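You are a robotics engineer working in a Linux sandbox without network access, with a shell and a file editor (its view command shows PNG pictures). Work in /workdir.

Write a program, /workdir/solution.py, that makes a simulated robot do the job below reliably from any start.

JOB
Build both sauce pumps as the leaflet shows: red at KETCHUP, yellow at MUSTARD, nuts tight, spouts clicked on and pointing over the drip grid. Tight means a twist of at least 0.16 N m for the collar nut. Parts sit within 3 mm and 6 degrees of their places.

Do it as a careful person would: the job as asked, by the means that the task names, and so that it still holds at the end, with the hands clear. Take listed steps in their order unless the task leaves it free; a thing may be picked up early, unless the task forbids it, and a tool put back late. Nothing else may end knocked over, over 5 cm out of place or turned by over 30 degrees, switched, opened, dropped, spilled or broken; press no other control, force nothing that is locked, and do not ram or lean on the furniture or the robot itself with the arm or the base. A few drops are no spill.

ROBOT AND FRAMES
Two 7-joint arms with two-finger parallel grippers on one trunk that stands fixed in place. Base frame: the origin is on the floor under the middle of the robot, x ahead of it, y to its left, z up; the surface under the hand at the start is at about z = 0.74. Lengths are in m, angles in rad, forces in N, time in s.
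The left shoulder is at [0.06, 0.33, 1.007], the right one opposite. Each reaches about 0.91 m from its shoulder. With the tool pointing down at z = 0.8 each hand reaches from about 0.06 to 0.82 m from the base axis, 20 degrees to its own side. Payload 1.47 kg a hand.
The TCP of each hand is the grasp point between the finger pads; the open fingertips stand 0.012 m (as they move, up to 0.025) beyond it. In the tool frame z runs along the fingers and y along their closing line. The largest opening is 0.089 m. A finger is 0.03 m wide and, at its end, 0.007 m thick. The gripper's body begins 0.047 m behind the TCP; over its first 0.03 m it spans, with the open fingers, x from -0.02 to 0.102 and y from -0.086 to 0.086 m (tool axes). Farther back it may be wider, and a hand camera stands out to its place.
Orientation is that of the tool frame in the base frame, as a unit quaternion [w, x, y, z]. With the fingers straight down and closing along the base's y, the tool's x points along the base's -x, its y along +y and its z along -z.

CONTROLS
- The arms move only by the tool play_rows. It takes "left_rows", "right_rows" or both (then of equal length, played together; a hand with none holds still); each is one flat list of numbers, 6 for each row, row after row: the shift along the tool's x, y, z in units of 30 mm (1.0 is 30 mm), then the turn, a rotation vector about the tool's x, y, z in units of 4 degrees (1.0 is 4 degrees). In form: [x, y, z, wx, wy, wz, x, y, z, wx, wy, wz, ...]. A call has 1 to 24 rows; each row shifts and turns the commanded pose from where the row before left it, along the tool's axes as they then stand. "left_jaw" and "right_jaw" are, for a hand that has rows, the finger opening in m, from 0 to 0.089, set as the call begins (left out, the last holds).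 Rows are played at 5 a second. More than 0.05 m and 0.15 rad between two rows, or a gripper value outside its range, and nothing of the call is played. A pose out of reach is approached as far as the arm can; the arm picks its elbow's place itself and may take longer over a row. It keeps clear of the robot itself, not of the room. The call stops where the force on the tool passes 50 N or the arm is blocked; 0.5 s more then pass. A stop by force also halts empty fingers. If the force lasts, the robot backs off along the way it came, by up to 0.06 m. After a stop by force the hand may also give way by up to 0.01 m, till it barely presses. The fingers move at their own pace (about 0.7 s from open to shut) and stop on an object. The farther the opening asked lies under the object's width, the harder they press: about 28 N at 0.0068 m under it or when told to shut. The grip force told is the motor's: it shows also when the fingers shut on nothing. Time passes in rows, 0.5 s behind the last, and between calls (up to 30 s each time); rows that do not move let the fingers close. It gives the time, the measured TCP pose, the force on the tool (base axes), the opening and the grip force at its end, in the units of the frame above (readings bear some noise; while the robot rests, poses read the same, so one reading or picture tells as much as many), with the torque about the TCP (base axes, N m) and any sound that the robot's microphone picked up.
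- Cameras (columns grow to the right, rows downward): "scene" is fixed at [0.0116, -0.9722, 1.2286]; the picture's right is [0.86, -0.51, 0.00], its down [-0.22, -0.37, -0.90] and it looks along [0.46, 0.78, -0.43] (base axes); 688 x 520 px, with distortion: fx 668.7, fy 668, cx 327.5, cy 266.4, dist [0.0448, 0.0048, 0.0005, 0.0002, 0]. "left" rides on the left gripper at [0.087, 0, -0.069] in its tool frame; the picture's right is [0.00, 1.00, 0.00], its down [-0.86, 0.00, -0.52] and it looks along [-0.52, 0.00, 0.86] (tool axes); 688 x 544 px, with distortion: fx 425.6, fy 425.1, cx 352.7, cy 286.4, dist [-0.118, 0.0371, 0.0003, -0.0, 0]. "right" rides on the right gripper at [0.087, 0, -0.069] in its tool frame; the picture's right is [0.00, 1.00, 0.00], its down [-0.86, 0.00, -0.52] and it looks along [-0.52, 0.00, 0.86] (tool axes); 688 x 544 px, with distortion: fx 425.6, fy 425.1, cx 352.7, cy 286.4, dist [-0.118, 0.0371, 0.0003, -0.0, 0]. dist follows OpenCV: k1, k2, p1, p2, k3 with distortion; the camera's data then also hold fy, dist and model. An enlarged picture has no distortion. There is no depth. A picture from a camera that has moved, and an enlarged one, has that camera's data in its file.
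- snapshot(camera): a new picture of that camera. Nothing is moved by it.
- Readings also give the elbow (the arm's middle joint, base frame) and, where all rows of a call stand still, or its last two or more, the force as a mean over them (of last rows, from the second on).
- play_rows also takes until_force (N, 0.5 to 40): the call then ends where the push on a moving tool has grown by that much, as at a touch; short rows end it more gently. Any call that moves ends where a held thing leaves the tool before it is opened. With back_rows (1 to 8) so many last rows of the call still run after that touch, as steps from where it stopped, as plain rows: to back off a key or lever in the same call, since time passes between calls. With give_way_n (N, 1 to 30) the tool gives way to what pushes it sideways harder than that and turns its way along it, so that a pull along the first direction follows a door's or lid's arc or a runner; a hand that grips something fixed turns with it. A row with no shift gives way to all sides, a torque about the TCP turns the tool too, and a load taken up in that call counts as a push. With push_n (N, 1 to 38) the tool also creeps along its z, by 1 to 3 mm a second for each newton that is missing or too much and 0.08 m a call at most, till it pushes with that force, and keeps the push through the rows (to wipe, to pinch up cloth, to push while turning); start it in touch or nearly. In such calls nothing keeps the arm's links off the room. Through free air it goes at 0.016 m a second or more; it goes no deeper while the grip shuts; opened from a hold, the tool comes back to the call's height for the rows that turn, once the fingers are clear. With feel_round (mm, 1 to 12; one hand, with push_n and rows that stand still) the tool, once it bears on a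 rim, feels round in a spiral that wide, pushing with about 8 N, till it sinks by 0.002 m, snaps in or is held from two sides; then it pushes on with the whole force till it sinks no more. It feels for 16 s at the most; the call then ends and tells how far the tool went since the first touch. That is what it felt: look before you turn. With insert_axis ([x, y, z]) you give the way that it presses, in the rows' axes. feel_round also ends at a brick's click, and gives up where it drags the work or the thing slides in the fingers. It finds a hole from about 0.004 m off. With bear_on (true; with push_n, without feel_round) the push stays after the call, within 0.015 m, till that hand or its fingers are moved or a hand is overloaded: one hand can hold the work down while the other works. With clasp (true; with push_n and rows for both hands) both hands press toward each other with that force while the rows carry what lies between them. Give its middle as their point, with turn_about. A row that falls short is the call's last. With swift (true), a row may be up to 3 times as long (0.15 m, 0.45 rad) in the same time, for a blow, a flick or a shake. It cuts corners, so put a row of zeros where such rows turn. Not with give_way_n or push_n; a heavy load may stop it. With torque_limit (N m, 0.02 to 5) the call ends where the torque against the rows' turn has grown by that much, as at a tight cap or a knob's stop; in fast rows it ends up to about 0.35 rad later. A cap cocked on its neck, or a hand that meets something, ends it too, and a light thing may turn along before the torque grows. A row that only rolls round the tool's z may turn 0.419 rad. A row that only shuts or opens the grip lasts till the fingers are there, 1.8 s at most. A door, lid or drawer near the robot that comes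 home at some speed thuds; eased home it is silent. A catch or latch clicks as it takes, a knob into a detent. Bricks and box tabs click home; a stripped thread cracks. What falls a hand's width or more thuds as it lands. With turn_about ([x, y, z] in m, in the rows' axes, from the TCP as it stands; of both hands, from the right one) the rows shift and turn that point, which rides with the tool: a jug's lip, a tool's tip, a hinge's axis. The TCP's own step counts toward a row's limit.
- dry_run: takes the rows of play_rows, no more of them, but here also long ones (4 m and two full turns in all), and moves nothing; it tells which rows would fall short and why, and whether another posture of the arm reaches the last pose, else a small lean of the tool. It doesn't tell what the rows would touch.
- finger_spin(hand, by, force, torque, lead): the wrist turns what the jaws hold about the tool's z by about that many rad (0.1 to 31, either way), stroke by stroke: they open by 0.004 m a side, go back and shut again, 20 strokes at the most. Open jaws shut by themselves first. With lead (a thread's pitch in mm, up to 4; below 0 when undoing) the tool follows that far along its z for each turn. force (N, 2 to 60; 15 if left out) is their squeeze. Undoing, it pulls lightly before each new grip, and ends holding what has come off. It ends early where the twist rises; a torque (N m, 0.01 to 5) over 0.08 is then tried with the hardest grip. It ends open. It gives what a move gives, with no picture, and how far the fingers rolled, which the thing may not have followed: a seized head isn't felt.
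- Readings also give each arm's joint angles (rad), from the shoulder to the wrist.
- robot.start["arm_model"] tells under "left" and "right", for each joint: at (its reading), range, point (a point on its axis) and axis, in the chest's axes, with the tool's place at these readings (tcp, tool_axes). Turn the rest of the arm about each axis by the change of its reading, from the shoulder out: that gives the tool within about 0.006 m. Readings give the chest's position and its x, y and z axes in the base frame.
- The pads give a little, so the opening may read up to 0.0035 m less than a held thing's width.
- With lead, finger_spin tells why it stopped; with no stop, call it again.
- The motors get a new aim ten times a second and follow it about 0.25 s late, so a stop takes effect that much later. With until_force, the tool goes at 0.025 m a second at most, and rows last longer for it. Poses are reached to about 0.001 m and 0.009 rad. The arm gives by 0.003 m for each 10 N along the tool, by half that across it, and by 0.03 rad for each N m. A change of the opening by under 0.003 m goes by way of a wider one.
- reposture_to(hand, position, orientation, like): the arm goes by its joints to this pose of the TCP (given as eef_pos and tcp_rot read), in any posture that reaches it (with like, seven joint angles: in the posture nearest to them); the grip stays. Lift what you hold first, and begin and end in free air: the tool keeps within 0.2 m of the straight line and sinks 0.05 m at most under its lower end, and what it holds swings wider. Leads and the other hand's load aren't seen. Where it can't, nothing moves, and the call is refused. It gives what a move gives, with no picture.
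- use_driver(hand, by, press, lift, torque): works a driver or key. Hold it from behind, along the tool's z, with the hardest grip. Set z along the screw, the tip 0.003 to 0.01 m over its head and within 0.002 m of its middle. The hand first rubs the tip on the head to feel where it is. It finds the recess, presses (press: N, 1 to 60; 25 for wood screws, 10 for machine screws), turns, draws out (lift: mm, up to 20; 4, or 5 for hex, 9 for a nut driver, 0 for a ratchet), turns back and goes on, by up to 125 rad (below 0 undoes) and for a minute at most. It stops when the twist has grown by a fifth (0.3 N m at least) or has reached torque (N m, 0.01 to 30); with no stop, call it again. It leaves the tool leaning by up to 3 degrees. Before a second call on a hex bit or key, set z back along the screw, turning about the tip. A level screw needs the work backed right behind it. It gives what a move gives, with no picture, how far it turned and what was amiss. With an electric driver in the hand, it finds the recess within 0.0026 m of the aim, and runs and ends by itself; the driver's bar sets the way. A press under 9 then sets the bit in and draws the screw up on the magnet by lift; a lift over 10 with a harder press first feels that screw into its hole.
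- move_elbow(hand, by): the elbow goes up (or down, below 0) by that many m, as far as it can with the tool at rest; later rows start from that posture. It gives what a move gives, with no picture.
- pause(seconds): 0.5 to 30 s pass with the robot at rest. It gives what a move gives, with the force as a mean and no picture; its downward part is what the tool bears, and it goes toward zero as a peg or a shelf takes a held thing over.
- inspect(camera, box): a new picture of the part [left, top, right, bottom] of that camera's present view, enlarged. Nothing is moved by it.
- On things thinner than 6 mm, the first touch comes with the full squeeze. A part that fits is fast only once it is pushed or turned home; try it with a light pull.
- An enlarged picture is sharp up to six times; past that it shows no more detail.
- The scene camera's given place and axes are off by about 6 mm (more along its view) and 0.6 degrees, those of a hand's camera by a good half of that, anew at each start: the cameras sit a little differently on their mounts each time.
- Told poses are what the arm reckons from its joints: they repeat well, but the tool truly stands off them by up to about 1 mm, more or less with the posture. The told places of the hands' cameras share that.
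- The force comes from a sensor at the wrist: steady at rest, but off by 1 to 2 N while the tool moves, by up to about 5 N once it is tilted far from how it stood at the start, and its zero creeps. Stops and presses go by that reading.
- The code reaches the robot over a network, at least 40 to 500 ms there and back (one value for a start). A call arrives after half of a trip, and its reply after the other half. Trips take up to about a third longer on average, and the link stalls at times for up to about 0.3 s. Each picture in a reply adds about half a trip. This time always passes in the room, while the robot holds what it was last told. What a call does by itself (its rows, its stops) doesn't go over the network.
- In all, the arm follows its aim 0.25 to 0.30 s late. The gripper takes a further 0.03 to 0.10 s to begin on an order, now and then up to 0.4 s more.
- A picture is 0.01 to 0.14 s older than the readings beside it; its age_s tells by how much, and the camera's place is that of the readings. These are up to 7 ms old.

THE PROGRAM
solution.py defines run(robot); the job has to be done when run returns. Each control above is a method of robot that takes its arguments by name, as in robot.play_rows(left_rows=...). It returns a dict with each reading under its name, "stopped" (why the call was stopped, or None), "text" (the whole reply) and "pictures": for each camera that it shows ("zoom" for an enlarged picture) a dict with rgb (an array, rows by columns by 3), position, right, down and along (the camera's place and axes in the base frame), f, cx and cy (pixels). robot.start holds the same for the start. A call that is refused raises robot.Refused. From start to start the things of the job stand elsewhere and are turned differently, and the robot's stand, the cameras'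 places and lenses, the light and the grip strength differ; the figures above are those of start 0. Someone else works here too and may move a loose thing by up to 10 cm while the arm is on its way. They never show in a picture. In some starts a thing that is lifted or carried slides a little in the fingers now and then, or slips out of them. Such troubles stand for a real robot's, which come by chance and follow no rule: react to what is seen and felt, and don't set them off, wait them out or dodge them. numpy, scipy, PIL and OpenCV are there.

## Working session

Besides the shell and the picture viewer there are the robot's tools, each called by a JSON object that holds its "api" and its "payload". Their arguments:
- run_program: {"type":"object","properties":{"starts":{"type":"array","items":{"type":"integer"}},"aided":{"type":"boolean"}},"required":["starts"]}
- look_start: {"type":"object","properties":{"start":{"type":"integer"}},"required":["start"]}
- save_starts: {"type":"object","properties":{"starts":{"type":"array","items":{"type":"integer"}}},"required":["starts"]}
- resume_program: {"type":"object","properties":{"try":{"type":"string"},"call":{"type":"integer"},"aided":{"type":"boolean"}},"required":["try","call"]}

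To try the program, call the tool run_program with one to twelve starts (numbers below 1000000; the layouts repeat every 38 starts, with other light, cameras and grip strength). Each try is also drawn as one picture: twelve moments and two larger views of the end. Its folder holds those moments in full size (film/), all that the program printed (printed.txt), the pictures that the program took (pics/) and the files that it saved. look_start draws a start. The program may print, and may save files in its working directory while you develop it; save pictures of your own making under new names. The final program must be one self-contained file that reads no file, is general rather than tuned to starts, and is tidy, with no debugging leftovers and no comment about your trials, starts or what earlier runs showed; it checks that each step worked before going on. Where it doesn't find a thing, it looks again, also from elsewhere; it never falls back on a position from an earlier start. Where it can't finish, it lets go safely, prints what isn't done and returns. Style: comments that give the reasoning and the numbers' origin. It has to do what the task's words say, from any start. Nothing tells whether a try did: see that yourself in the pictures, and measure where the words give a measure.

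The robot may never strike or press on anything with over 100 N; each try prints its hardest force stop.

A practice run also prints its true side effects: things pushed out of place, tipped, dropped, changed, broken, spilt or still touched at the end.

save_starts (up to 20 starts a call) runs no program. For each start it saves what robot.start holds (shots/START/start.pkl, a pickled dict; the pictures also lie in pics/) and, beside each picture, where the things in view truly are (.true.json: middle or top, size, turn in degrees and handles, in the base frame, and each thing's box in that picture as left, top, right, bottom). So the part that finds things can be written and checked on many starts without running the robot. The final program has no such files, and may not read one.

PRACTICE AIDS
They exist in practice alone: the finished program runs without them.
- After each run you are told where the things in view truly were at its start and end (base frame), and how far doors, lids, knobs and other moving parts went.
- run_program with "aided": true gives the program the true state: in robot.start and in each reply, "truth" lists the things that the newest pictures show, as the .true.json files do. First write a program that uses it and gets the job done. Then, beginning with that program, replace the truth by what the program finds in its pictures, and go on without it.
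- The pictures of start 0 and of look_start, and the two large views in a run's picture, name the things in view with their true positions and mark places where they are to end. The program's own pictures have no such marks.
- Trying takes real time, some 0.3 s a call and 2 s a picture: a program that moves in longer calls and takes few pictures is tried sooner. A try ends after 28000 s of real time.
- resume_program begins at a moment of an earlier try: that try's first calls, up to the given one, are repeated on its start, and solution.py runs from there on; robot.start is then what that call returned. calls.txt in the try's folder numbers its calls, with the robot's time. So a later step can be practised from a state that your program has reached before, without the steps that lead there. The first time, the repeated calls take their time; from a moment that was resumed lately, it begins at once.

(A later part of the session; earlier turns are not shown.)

```bash
cd /workdir; wc -l src/*.py; cat src/a_base.py src/b_shapes.py
```

```text
   146 src/a_base.py
   181 src/b_shapes.py
   235 src/c_vision.py
   120 src/d_plan.py
   245 src/e1_bench.py
   203 src/e2_fallen.py
   228 src/f_hand.py
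   243 src/g_planner.py
   299 src/h_work.py
   544 src/i_job.py
  2444 total
"""Builds the two sauce pumps in the leaflet's order.

The hand cameras survey the table and are calibrated on a jar.  Every part is then
measured from close by, gripped where the hand has room, measured again in the fingers
and lowered onto its measured seat under a force guard.  A last look checks the seat.
Lengths are in metres, save in the tables of shapes and grips, which are in millimetres.
"""
from collections import Counter, namedtuple
from copy import copy
from itertools import chain, islice, product

import cv2
import numpy as np
from scipy.fft import fft2, ifft2
from scipy.ndimage import gaussian_filter1d
from scipy.optimize import least_squares
from scipy.spatial.transform import Rotation
import pickle, time, traceback  #DBG
LOG = open('log.txt', 'w')  #DBG
np.set_printoptions(precision=4, suppress=True, linewidth=220)  #DBG
def log(*a): print(*a, file=LOG, flush=True)  #DBG
CALLS, TRUTH, SHOTS, T0 = [0], [], [], time.time()  #DBG
def trace(H, control, arguments, r):  #DBG
    CALLS[0] += 1  #DBG
    if 'truth' in r: TRUTH[:] = r['truth']  #DBG
    more = [l[:110] for l in r['text'].split('\n') if l and not l.startswith(('left_', 'right_', 'chest', 't:')) and 'joints allow' not in l and 'picture' not in l]  #DBG
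    opts = {k: (len(v) // 6 if k.endswith('rows') else np.round(v, 4).tolist()) for k, v in arguments.items() if k not in ('hand', 'position', 'orientation', 'like', 'camera', 'box', 'seconds', 'insert_axis')}  #DBG
    if control not in ('pause', 'snapshot', 'inspect') or more: log(f"    c{CALLS[0]} {r['t']:.1f} {H.side[0]} {control[:4]}", ' '.join(f"{k.split('_')[-1]}={v}" for k, v in opts.items()), H.pose, f'w{H.width*1e3:.1f} f', H.force.round(1), f'mz{H.moment[2]:.2f} q3={H.joints[2]:.1f} q7={H.joints[6]:.1f}', *more)  #DBG
def keep(H, view, picture):  #DBG
    view.number = CALLS[0]; SHOTS.append(dict(call=CALLS[0], side=H.side, mount=H.mount.copy(), tool=(H.pose.p, H.pose.R, H.width), truth=list(TRUTH)))  #DBG
    pickle.dump(SHOTS, open('shots.pkl', 'wb'))  #DBG
def note(**k):  #DBG
    SHOTS[-1].update({a: (b.p, b.R) if isinstance(b, Pose) else b for a, b in k.items()}); pickle.dump(SHOTS, open('shots.pkl', 'wb'))  #DBG
def versus(thing, pose=None):  #DBG
    pose = pose or thing.pose; c = pose @ ((thing.shape.corners.min(0) + thing.shape.corners.max(0)) / 2)  #DBG
    T = [t for t in TRUTH if {'lid': 'pump lid', 'ring': 'portion'}.get(thing.kind, thing.kind) in t['name']]  #DBG
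    if not T: return ''  #DBG
    t = min(T, key=lambda t: np.linalg.norm(t['centre'] - c))  #DBG
    return f"TRUTH {((t['centre'] - c) * 1e3).round(1)} y{t['yaw']:.0f} t{t.get('tilt', 0):.0f}"  #DBG

LENIENT = False  #DBG
def truth_off(thing, pose):  #DBG
    c = pose @ ((thing.shape.corners.min(0) + thing.shape.corners.max(0)) / 2)  #DBG
    T = [t['centre'] - c for t in TRUTH if {'lid': 'pump lid', 'ring': 'portion'}.get(thing.kind, thing.kind) in t['name']]  #DBG
    return min(T, key=np.linalg.norm) if T else None  #DBG
MM = 0.001
UP = np.array([0.0, 0.0, 1.0])
TABLE = 0.740               # the table's top, from the task
TRAY_FLOOR = TABLE + 0.004  # the trays are 4 mm thick


class Setback(Exception):
    """A step did not work; the hand is free to try it again."""


class Refusal(Setback):
    """The robot would not make a move."""


class Slip(Setback):
    """A part left the fingers."""


class Impasse(Setback):
    """A part is lost or out of reach; only a new look at the table can help."""


# ---------------------------------------------------------------- geometry

def turn(vector):
    return cv2.Rodrigues(np.asarray(vector, float))[0]


def rotvec(R):
    return Rotation.from_matrix(R).as_rotvec()


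def wrap(angle):
    return (angle + np.pi) % (2 * np.pi) - np.pi


def unit(v):
    return v / (np.linalg.norm(v, axis=-1, keepdims=True) + 1e-12)


def level(angle):
    """The horizontal unit vector (or vectors) of a compass angle."""
    return np.stack([np.cos(angle), np.sin(angle), np.zeros_like(angle)], -1)


def compass(v):
    return np.arctan2(v[1], v[0])


def apart(a, b):
    """Distance as seen from above."""
    return np.linalg.norm((a - b)[..., :2], axis=-1)


def lattice(xs, ys, zs):
    return np.stack(np.meshgrid(xs, ys, zs, indexing='ij'), -1).reshape(-1, 3)


def spread(half, step):
    """Evenly spaced numbers from -half to half, 0 among them."""
    n = int(np.ceil(half / step))
    return np.arange(-n, n + 1) * step


def aim(heading, tilt=0.0):
    """Tool axes with the camera's side toward heading and the fingers leaning that way by
    tilt.  The closing line stays level, so the pads stay upright at any tilt."""
    c, s = np.cos(tilt), np.sin(tilt)
    return turn(heading * UP) @ np.array([[c, 0, s], [0, -1, 0], [s, 0, -c]])


class Pose:
    """Position p and axes R of a frame.  pose @ x maps a pose or points out of that frame."""

    def __init__(self, p=(0, 0, 0), R=np.eye(3)):
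        self.p, self.R = np.array(p, float), R

    def __matmul__(self, other):
        if isinstance(other, Pose):
            return Pose(self @ other.p, self.R @ other.R)
        return np.asarray(other) @ self.R.T + self.p

    def inverse(self):
        return Pose(-self.R.T @ self.p, self.R.T)

    def shifted(self, by):
        return Pose(self.p + by, self.R)

    def at_height(self, z):
        return Pose([self.p[0], self.p[1], z], self.R)

    def turned(self, vector, about):
        R = turn(vector)
        return Pose(about + R @ (self.p - about), R @ self.R)

    @property
    def yaw(self):
        return compass(self.R[:, 0])

    def __repr__(self): return f'[{self.p[0]*1e3:.1f} {self.p[1]*1e3:.1f} {self.p[2]*1e3:.1f} y{np.degrees(self.yaw):.1f} t{np.degrees(np.arccos(min(1,abs(self.R[2,2])))):.1f}]'  #DBG


# ---------------------------------------------------------------- shapes

class Solid:
    """A block, or a drum about its own z, given by its middle's pose and its half sizes."""

    def __init__(self, pose, half, is_round):
        self.pose, self.half, self.is_round = pose, np.array(half, float), is_round

    def corners(self, margin=0.0):
        a, b, c = self.half + margin
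        if not self.is_round:
            return self.pose @ lattice([-a, a], [-b, b], [-c, c])
        rim = a * level(np.arange(16) * np.pi / 8)
        return self.pose @ np.r_[rim - c * UP, rim + c * UP]

    def cloud(self):
        """Points on its surface, about 12 mm apart."""
        points = lattice(*[np.linspace(-h, h, int(h / 0.006) + 2) for h in self.half])
        points = points[(np.abs(points) >= self.half - 1e-9).any(1)]
        if self.is_round:
            points[:, :2] *= self.half[0] / np.maximum(np.hypot(points[:, :1], points[:, 1:2]), self.half[0])
        return self.pose @ points

    def contains(self, points, depth):
        local = np.abs(self.pose.inverse() @ points)
        within = apart(local, 0) < self.half[0] - depth if self.is_round else True
        return within & (local < self.half - depth).all(-1)

    def hides(self, points, eye):
        """Whether the lines of sight cross the solid, shrunk so that it spares its own edges."""
        P = self.pose.inverse() @ points
        d = self.pose.inverse() @ eye - P + 1e-12
        half = self.half - 0.0005
        ends = np.sort([(-half - P) / d, (half - P) / d], axis=0)
        first, last = np.maximum(ends[0].max(1), 0), ends[1].min(1)
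        if self.is_round:
            dd, pd, pp = ((u[:, :2] * v[:, :2]).sum(1) for u, v in ((d, d), (P, d), (P, P)))
            root = np.sqrt(np.maximum(pd * pd - dd * (pp - half[0] ** 2), 0))
            first, last = np.maximum(first, (-pd - root) / dd), np.minimum(last, (-pd + root) / dd)
        return first < last

    def flanks(self, eye):
        """The two lines along which a drum's side meets its background.  Seen end on, they
        shrink to nothing, and so do their numbers of points."""
        r, _, c = self.half
        local = self.pose.inverse() @ eye
        opening = np.arccos(r / max(np.hypot(local[0], local[1]), r))
        feet = r * level(compass(local) + np.array([-opening, opening]))
        rows = np.concatenate([line(self.pose @ (f - c * UP) / MM, self.pose @ (f + c * UP) / MM) for f in feet])
        return rows[::1 + int(0.25 / (apart(unit(local), 0) + 0.005))]


def drum(radius, low, high, x=0.0, y=0.0):
    middle = np.array([x, y, (low + high) / 2])
    return Solid(Pose(middle * MM), np.array([radius, radius, (high - low) / 2]) * MM, True)


def block(xs, ys, zs):
    spans = np.array([xs, ys, zs]) * MM
    return Solid(Pose(spans.mean(1)), np.ptp(spans, axis=1) / 2, False)


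def pipe(radius, start, end, height):
    """A drum that lies along x."""
    middle = np.array([(start + end) / 2, 0, height]) * MM
    return Solid(Pose(middle, turn([0, np.pi / 2, 0])), np.array([radius, radius, (end - start) / 2]) * MM, True)


# An edge is an array of rows [point, direction], about 1.2 mm apart on small parts.

def line(a, b):
    a, b = np.array(a) * MM, np.array(b) * MM
    n = int(np.clip(np.linalg.norm(b - a) / 0.0015, 3, 50))
    return np.c_[a + np.outer((np.arange(n) + 0.5) / n, b - a), np.tile(unit(b - a), (n, 1))]


def circle(radius, height, x=0.0, y=0.0):
    n = int(np.clip(2 * np.pi * radius / 1.2, 32, 120))
    out = level(np.arange(n) * 2 * np.pi / n)
    return np.c_[(radius * out + [x, y, height]) * MM, np.cross(UP, out)]


def frame(xs, ys, height, corner=0.0):
    """A level rectangle, less its rounded corners."""
    (x0, x1), (y0, y1) = xs, ys
    return np.concatenate([line((x0 + corner, y, height), (x1 - corner, y, height)) for y in ys]
                          + [line((x, y0 + corner, height), (x, y1 - corner, height)) for x in xs])


class Shape:
    """A thing in its own frame: origin under the middle of its foot, z up when it stands.
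    flanks are the drums whose sides show as edges; colour is what the points of skin show."""

    def __init__(self, solids, edges, flanks=(), colour=None, skin=()):
        self.solids, self.edges, self.flanks = solids, edges, flanks
        self.colour, self.skin = colour, skin
        self.corners = np.concatenate([s.corners() for s in solids])
        self.cloud = np.concatenate([s.cloud() for s in solids])
        self.middle = (self.corners.min(0) + self.corners.max(0)) / 2
        self.reach = np.linalg.norm(self.corners - self.middle, axis=1).max()
        self.height = self.corners[:, 2].max()
        self.radius = solids[0].half[0] if solids[0].is_round else solids[0].half[:2].min()

    def contains(self, points, depth=0.001):
        return np.any([solid.contains(points, depth) for solid in self.solids], axis=0)

    def visible(self, rows, eye):
        return rows[~np.any([s.hides(rows[:, :3], eye) for s in self.solids], axis=0)]

    def outline(self, pose, eye):
        """The edges that show from the eye, in the base frame."""
        eye = pose.inverse() @ eye
        rows = self.visible(np.concatenate(self.edges + [s.flanks(eye) for s in self.flanks]), eye)
        return np.c_[pose @ rows[:, :3], rows[:, 3:] @ pose.R.T]


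class MirrorBall(Shape):
    def outline(self, pose, eye):
        """Its rim is faint, as it mirrors the table; the mirrored horizon is its strong edge."""
        middle = pose @ (self.radius * UP)
        sight = unit(eye - middle)
        round_about = level(np.arange(40) * np.pi / 20)
        rim = unit(round_about - np.outer(round_about @ sight, sight))
        horizon = unit(round_about + sight)
        return np.concatenate([np.c_[middle + self.radius * n, unit(np.roll(n, -1, 0) - np.roll(n, 1, 0))]
                               for n in (rim, horizon)])


# Sizes were measured in enlarged pictures and by the gripper's opening.
WELL_X, WELL_Y, RECESS_Y = 60, 30, -59.5  # in the stand, whose front is toward its -y
SLAT_PITCH = 14


def tray(side):
    """A tray with its row of holders, which runs either way (side 1 or -1), or bare (0)."""
    holders = [(19.5, 16, 85), (15.5, 16, 28), (7.3, 16, -30), (7.6, 11, -85)] if side else []
    rims = ([block((-118, 118), (k * 166.5, k * 170), (0, 14.5)) for k in (-1, 1)]
            + [block((k * 126.5, k * 130), (-158, 158), (0, 14.5)) for k in (-1, 1)]
            + [Solid(Pose(np.array([i * 122.7, j * 162.7, 7.25]) * MM, turn(i * j * np.pi / 4 * UP)),
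                     np.array([2.2, 8.5, 7.25]) * MM, False) for i in (-1, 1) for j in (-1, 1)])  # the rounded corners
    return Shape(rims + [drum(r, 4, h, side * x, 10) for r, h, x in holders],
                 [frame((-129.7, 129.7), (-169.2, 169.2), 14, 18)] + [circle(r, h, side * x, 10)[::3] for r, h, x in holders],
                 colour='teal', skin=[frame((-120, 120), (-160, 160), 4)])


SHAPES = {
    'tray': tray(0),
    'stand': Shape([block((-122, 122), (-30, 92), (0, 65.6)), block((-122, 122), (-92, -30), (0, 8)),
                    block((-90, 90), (-92, -89), (8, 14.5))]
                   + [block((k * 87, k * 90), (-92, -30), (8, 14.5)) for k in (-1, 1)],
                   [circle(47.5, 65.6, -WELL_X, WELL_Y), circle(47.5, 65.6, WELL_X, WELL_Y),
                    frame((-122, 122), (-30, 92), 65.6), frame((-122, 122), (-92, 92), 8),
                    frame((-87, 87), (-89, 0), 14.5), frame((-90, 90), (-92, 0), 14.5)]),
    'grid': Shape([block((-85, 85), (-27.3, 27.3), (0, 16))],
                  [frame((-84.6, 84.6), (-26.9, 26.9), height, 7) for height in (1.2, 17.5)]
                  + [frame((-82.5, 82.5), (-25.3, 25.3), 17.5, 4)]
                  + [line((x + side, -18, 15.7), (x + side, 18, 15.7))[::2]
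                     for x in np.arange(-5, 6) * SLAT_PITCH for side in (-1.6, 1.6)],
                  colour='dark', skin=[frame((-77, 77), (-15, 15), 16)]),
    'jar': Shape([drum(46.4, 0, 100)], [circle(46.45, 100), circle(43.85, 100)], [drum(46.5, 5, 98)],
                 'sauce', [circle(45.1, 100), circle(46.4, 70)]),
    'lid': Shape([drum(47.5, 7, 10), drum(22.8, 10, 22), drum(42, 0, 7)],
                 [circle(47.4, 10), circle(22.3, 22), circle(16.8, 22)], colour='pale', skin=[circle(36, 10)]),
    'cylinder': Shape([drum(21, 93, 97.7), drum(15.4, 1, 93), drum(16, 98, 110.4)],
                      [circle(15, 112), circle(13.5, 112), circle(12.5, 110.5), circle(16, 110), circle(21, 97.3),
                       circle(15.4, 1.5)], [drum(15.5, 2, 93)],
                      'pale', [circle(18.5, 98), circle(15, 50)]),
    'ball': MirrorBall([drum(8, 0, 16)], [], colour='mirror', skin=[circle(3, 16)]),
    'spring': Shape([drum(11.3, 0, 54)], [circle(11.3, 54), circle(9.7, 54), circle(11.3, 1)], [drum(11.2, 2, 53)]),
    'plunger': Shape([drum(12, 0, 14), drum(6, 14, 100)],
                     [circle(4.8, 100), circle(6, 98.6), circle(6, 88), circle(12, 14)], [drum(6, 16, 98)],
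                     'sauce', [circle(2.5, 100), circle(6, 94), circle(9.5, 14)]),
    'nut': Shape([drum(22, 0, 19)], [circle(21.5, 19), circle(7.3, 19), circle(21.9, 0.3)], colour='dark',
                 skin=[circle(14, 19), circle(22, 10)]),
    'ring': Shape([drum(11, 0, 14)], [circle(10.7, 14), circle(6.6, 14), circle(10.9, 0.3)], [drum(10.9, 1, 13)],
                  'blue', [circle(8.8, 14), circle(11, 7)]),
    'spout': Shape([drum(16.9, 0, 29.8), pipe(4.65, 15, 84, 20.25)], [circle(15, 30), circle(17, 28), circle(17, 0.3)],
                   [drum(17, 1, 27), pipe(4.65, 18, 78, 20.25)], 'sauce', [circle(9, 30), circle(17, 13)]),
}
```

```bash
cd /workdir; cat src/e1_bench.py
```

```text
# ---------------------------------------------------------------- what stands where

WANTED = {'stand': 1, 'grid': 1, 'jar': 2, 'lid': 2, 'spout': 2, 'nut': 2, 'plunger': 2, 'ring': 2,
          'cylinder': 2, 'spring': 2, 'ball': 2}  # the plainest things first
LARGE = ('tray', 'stand', 'grid', 'jar')
# The turn after which a thing looks the same again; all others are round.
PERIOD = {'tray': np.pi, 'stand': 2 * np.pi, 'grid': np.pi, 'spout': 2 * np.pi}
CLEAR = 0.66  # the share of an outline that look-alikes stay under
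ON_FLOOR = [0.01, 0.01, 0, 0, 0, 0.1]  # the leeway of a thing that rests on a level surface


class Thing:
    def __init__(self, kind, pose, colour=None, shape=None):
        self.kind, self.pose, self.colour = kind, pose, colour
        self.shape = shape or SHAPES[kind]
        self.pump = None  # the pump that it has been built into

    def __str__(self):
        return f'{self.colour} {self.kind}' if self.colour else self.kind

    @property
    def middle(self):
        return self.pose @ self.shape.middle

    @property
    def fallen(self):
        return self.pose.R[2, 2] < np.cos(0.1 if self.kind == 'spring' else 0.06)

    def columns(self, pose=None):
        """Its solids as upright columns with rounded outlines, rows of
        [x, y, yaw, half length, half width, rounding, top]."""
        pose, rows = pose or self.pose, []
        for solid in self.shape.solids:
            corners, own = pose @ solid.corners(), pose @ solid.pose
            if solid.is_round and abs(own.R[2, 2]) > 0.99:
                rows.append([*own.p[:2], 0, 0, 0, solid.half[0], corners[:, 2].max()])
            else:
                middle, size, angle = cv2.minAreaRect(corners[:, :2].astype(np.float32))
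                rows.append([*middle, np.radians(angle), size[0] / 2, size[1] / 2, 0, corners[:, 2].max()])
        return np.array(rows)


def sideways(points, columns):
    """Distances from above between each point and each column; below 0 inside."""
    dx, dy = points[..., 0, None] - columns[:, 0], points[..., 1, None] - columns[:, 1]
    c, s = np.cos(columns[:, 2]), np.sin(columns[:, 2])
    a, b = np.abs(c * dx + s * dy) - columns[:, 3], np.abs(c * dy - s * dx) - columns[:, 4]
    return np.hypot(np.maximum(a, 0), np.maximum(b, 0)) + np.minimum(np.maximum(a, b), 0) - columns[:, 5]


def gap(points, columns):
    """How near the points come to the columns, up to 30 mm."""
    middle = points.mean(0)
    columns = columns[(columns[:, 6] > points[:, 2].min() - 0.03)
                      & (sideways(middle, columns) < apart(points, middle).max() + 0.03)]
    points = points[points[:, 2] < columns[:, 6].max(initial=0) + 0.03]
    distances = np.hypot(np.maximum(sideways(points, columns), 0), np.maximum(points[:, 2:] - columns[:, 6], 0))
    return distances.min(initial=0.03)


def colour_of(views, shape, pose, share=0.5):
    """Which of the shape's colours its skin shows there; None if it shows none of them."""
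    if shape.colour is None:
        return 'any'
    skin, best = np.concatenate(shape.skin), (share, None)
    for name in ('red', 'yellow') if shape.colour == 'sauce' else (shape.colour,):
        seen = [v.colours(pose @ shape.visible(skin, pose.inverse() @ v.eye)[:, :3]) for v in views]
        shares = sorted(is_colour(name, rgb).mean() for rgb in seen if len(rgb) > 5)
        if shares and np.mean(shares[-2:]) > best[0]:
            best = np.mean(shares[-2:]), name
    return best[1]


def right_slat(views, pose):
    """The grid's edges fit nearly as well a slat or two off; in the right pose its skin is darkest."""
    skin = SHAPES['grid'].skin[0][:, :3]
    options = [pose.shifted(k * SLAT_PITCH * MM * pose.R[:, 0]) for k in (0, -1, 1, -2, 2)]
    return min(options, key=lambda p: np.concatenate([view.colours(p @ skin) for view in views]).mean())


def adjust(views, kind, shape, pose, half):
    """Fit an upright thing that may stand up to half off that pose."""
    yaws = spread(0.04, 0.02) if kind in PERIOD else [0.0]
    shifts = lattice(spread(half, 0.001), spread(half, 0.001), [0])
    pose = scan(views[:3], shape, [pose.turned(yaw * UP, pose.p) for yaw in yaws], shifts, 0.001)
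    return fit(views, shape, right_slat(views, pose) if kind == 'grid' else pose, ON_FLOOR)


def is_on_table(views, shape, pose):
    """Whether table or tray shows round about, not the room's floor or the robot's base."""
    reach = apart(pose @ shape.corners, pose.p).max() + 0.008
    around = np.r_[pose.p[:2], TABLE] + reach * level(np.arange(24) * np.pi / 12)
    rgb = np.concatenate([v.colours(around) for v in views[:2]])
    return (is_colour('pale', rgb) | is_colour('teal', rgb)).sum() > 0.4 * len(rgb)


def find_leaflet(views):
    """The leaflet as a staircase of blocks under the slanted plane that its print lies in."""
    sift, points = cv2.SIFT_create(1200), [np.zeros((0, 3))]
    marks = [(v, *sift.detectAndCompute(cv2.cvtColor(v.rgb, cv2.COLOR_RGB2GRAY), v.clear)) for v in views]
    for i, (a, keys_a, looks_a) in enumerate(marks):
        for b, keys_b, looks_b in marks[:i]:
            if not 0.1 < apart(a.eye, b.eye) < 0.32 or min(len(keys_a), len(keys_b)) < 2:
                continue
            pairs = [m for m, n in cv2.BFMatcher().knnMatch(looks_a, looks_b, k=2) if m.distance < 0.75 * n.distance]
            if pairs:
                u, v = a.rays([keys_a[m.queryIdx].pt for m in pairs]), b.rays([keys_b[m.trainIdx].pt for m in pairs])
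                normal = np.cross(u, v)
                depth = (np.cross(b.eye - a.eye, v) * normal).sum(1) / ((normal ** 2).sum(1) + 1e-12)
                meet = (np.abs(unit(normal) @ (b.eye - a.eye)) < 0.003) & (depth > 0.1) & (depth < 0.8)
                points.append((a.eye + depth[:, None] * u)[meet])
    points = np.concatenate(points)
    points = points[(points[:, 2] > TABLE + 0.02) & (np.abs(points[:, 1]) < 0.5)]
    chance, board = np.random.default_rng(0), points[:0]
    for a, b, c in chance.choice(points, (2000, 3)) if len(points) else ():
        normal = unit(np.cross(b - a, c - a))
        near = np.abs((points - a) @ normal) < 0.004
        if 0.25 < abs(normal[2]) < 0.85 and near.sum() > len(board):
            board = points[near]
    if len(board) < 25:
        return None
    normal = np.linalg.svd(board - board.mean(0), full_matrices=False)[2][2]
    normal *= np.sign(normal[2])
    slope = np.hypot(normal[0], normal[1]) / normal[2]
    pose = Pose(board.mean(0), turn(compass(-normal) * UP))
    pose = Pose(pose @ [(TABLE - pose.p[2]) / slope, 0, TABLE - pose.p[2]], pose.R)
    local = pose.inverse() @ board / MM
    log('leaflet', len(points), len(board), pose, round(slope, 2), np.percentile(local, [0, 1, 99, 100], axis=0).round().T.tolist())  #DBG
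    across = np.percentile(local[:, 1], [1, 99]) + [-25, 25]  # the print ends short of the board's sides
    tops = np.arange(20, 281, 20)                             # the board is about 270 mm high
    steps = [block(((top - 20) / slope - 5, 280 / slope + 40), across, (0, top)) for top in tops]
    return Thing('leaflet', pose, shape=Shape(steps, []))


class Bench:
    """All that is known to stand on the table."""

    def __init__(self, things=()):
        self.things = list(things)
        self.blocked = []  # poses of the tool on whose way the fingers met something

    def all(self, *kinds):
        return [t for t in self.things if t.kind in kinds]

    def missing(self):
        return [kind for kind, count in WANTED.items() if len(self.all(kind)) < count]

    def columns(self, spare=()):
        return np.concatenate([np.zeros((0, 7))] + [t.columns() for t in self.things if t not in spare])

    def floor(self, point):
        on_tray = any((np.abs(t.pose.inverse() @ point)[:2] < [0.127, 0.167]).all() for t in self.all('tray'))
        return TRAY_FLOOR if on_tray else TABLE

    def as_seen(self, thing, focus):
        """The thing's shape, cut down to its edges near a point and screened by its neighbours."""
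        shape, inward = copy(thing.shape), thing.pose.inverse()
        shape.edges = [rows[apart(thing.pose @ rows[:, :3], focus) < 0.1] for rows in shape.edges]
        shape.solids = shape.solids + [Solid(inward @ t.pose @ s.pose, s.half, s.is_round)
                                       for t in self.things if t is not thing for s in t.shape.solids
                                       if apart(t.pose @ s.pose.p, focus) < 0.08 + s.half[:2].max()]
        return shape

    def is_taken(self, kind, pose):
        """Whether a known thing already fills the place."""
        if kind == 'tray':
            return any(apart(t.pose.p, pose.p) < 0.25 for t in self.all('tray'))
        middle = pose @ (SHAPES[kind].height / 2 * UP)
        return bool((sideways(middle, self.columns(spare=self.all('tray'))) < 0).any())

    def views_of(self, views, point, count=4):
        """The views that show a point most steeply, with no known thing in front of it."""
        columns, showing = self.columns(spare=self.all('tray')), []
        for view in sorted(views, key=lambda v: apart(v.eye, point)):
            sight = point + np.linspace(0.02, 0.6, 40)[:, None] * (view.eye - point)
            if len(view.colours(point[None])) and not ((sideways(sight, columns) < 0) & (sight[:, 2:] < columns[:, 6])).any():
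                showing.append(view)
            if len(showing) == count:
                break
        return showing

    def refit(self, views, thing):
        """A thing's pose in these views; None if they show that it no longer stands about there."""
        views = self.views_of(views, thing.pose @ (thing.shape.height * UP))
        if not views:
            return thing.pose
        pose, shares = adjust(views, thing.kind, thing.shape, thing.pose, 0.005)
        if shares.max() > 0.45 and colour_of(views, thing.shape, pose, 0.3):
            return pose
        log('  forgot', thing, thing.pose, shares.round(2), versus(thing))  #DBG

    def candidates(self, plan, kind):
        """The likeliest upright poses in the plan, with their scores."""
        shape, period = SHAPES[kind], PERIOD.get(kind, 0.0)
        best, yaws = np.zeros(plan.size, np.float32), np.zeros(plan.size)
        # From one yaw to the next, the thing's far ends move by about four cells.
        count = max(1, int(period * apart(shape.corners, 0).max() / (4 * plan.step)))
        for yaw in np.arange(count) * period / count:
            score, = plan.score(shape, Pose([0, 0, TABLE + 0.002], turn(yaw * UP)))
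            yaws[score > best] = yaw
            best = np.maximum(best, score)
        for cell in plan.peaks(best, 400):
            spot = plan.point(cell)
            yield Pose(spot, turn(yaws[tuple(cell)] * UP)).at_height(self.floor(spot)), best[tuple(cell)]

    def confirm(self, views, kind, pose):
        """Fit a candidate to the views.  Gives how well the two best of them agree, and the thing."""
        views = [] if self.is_taken(kind, pose) else self.views_of(views, pose @ (SHAPES[kind].height * UP))
        if len(views) < 2 or not colour_of(views, SHAPES[kind], pose, 0.25):
            return 0.0, None
        if SHAPES[kind].colour != 'sauce' and not is_on_table(views, SHAPES[kind], pose):
            return 0.0, None
        options = [(SHAPES[kind], pose)]
        if kind == 'tray':
            options = [(tray(side), pose.turned(a * UP, pose.p)) for side in (-1, 1) for a in (0, np.pi)]
        if kind == 'ball' and (sideways(pose.p, self.columns()) < -0.003).any():  # on its cup, 5 mm higher
            options = [(SHAPES[kind], pose.shifted(0.005 * UP))]
        results = []
        for shape, start in options:
            fitted, shares = adjust(views, kind, shape, start, 0.003)
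            colour = colour_of(views, shape, fitted)
            thing = Thing(kind, fitted, colour if shape.colour == 'sauce' else None, shape)
            results.append((np.sort(shares)[-2:].mean() * bool(colour), thing))
        return max(results, key=lambda r: r[0])

    def detect(self, plan, kind, count, least):
        """Add up to count things of a kind, the clearest first.  Gives those added."""
        found, added = [], []
        for pose, score in self.candidates(plan, kind):
            agreement, thing = self.confirm(plan.views, kind, pose)
            if thing:
                found.append((agreement, score, thing))
            clear = sum(f[0] > CLEAR for f in found)
            if len(found) >= (count + 2 if clear >= count else 25) or score < 0.2:
                break
        found.sort(key=lambda f: -f[0] - f[1])
        log('  ', kind, ' '.join(f'{a:.2f}/{s:.2f}' for a, s, t in found[:count + 2]))  #DBG
        for agreement, score, thing in found:
            twin = thing.colour and any(t.colour == thing.colour for t in self.all(kind))
            if agreement > least and len(added) < count and not twin and not self.is_taken(kind, thing.pose):
                self.things.append(thing)
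                added.append(thing)
        return added
```

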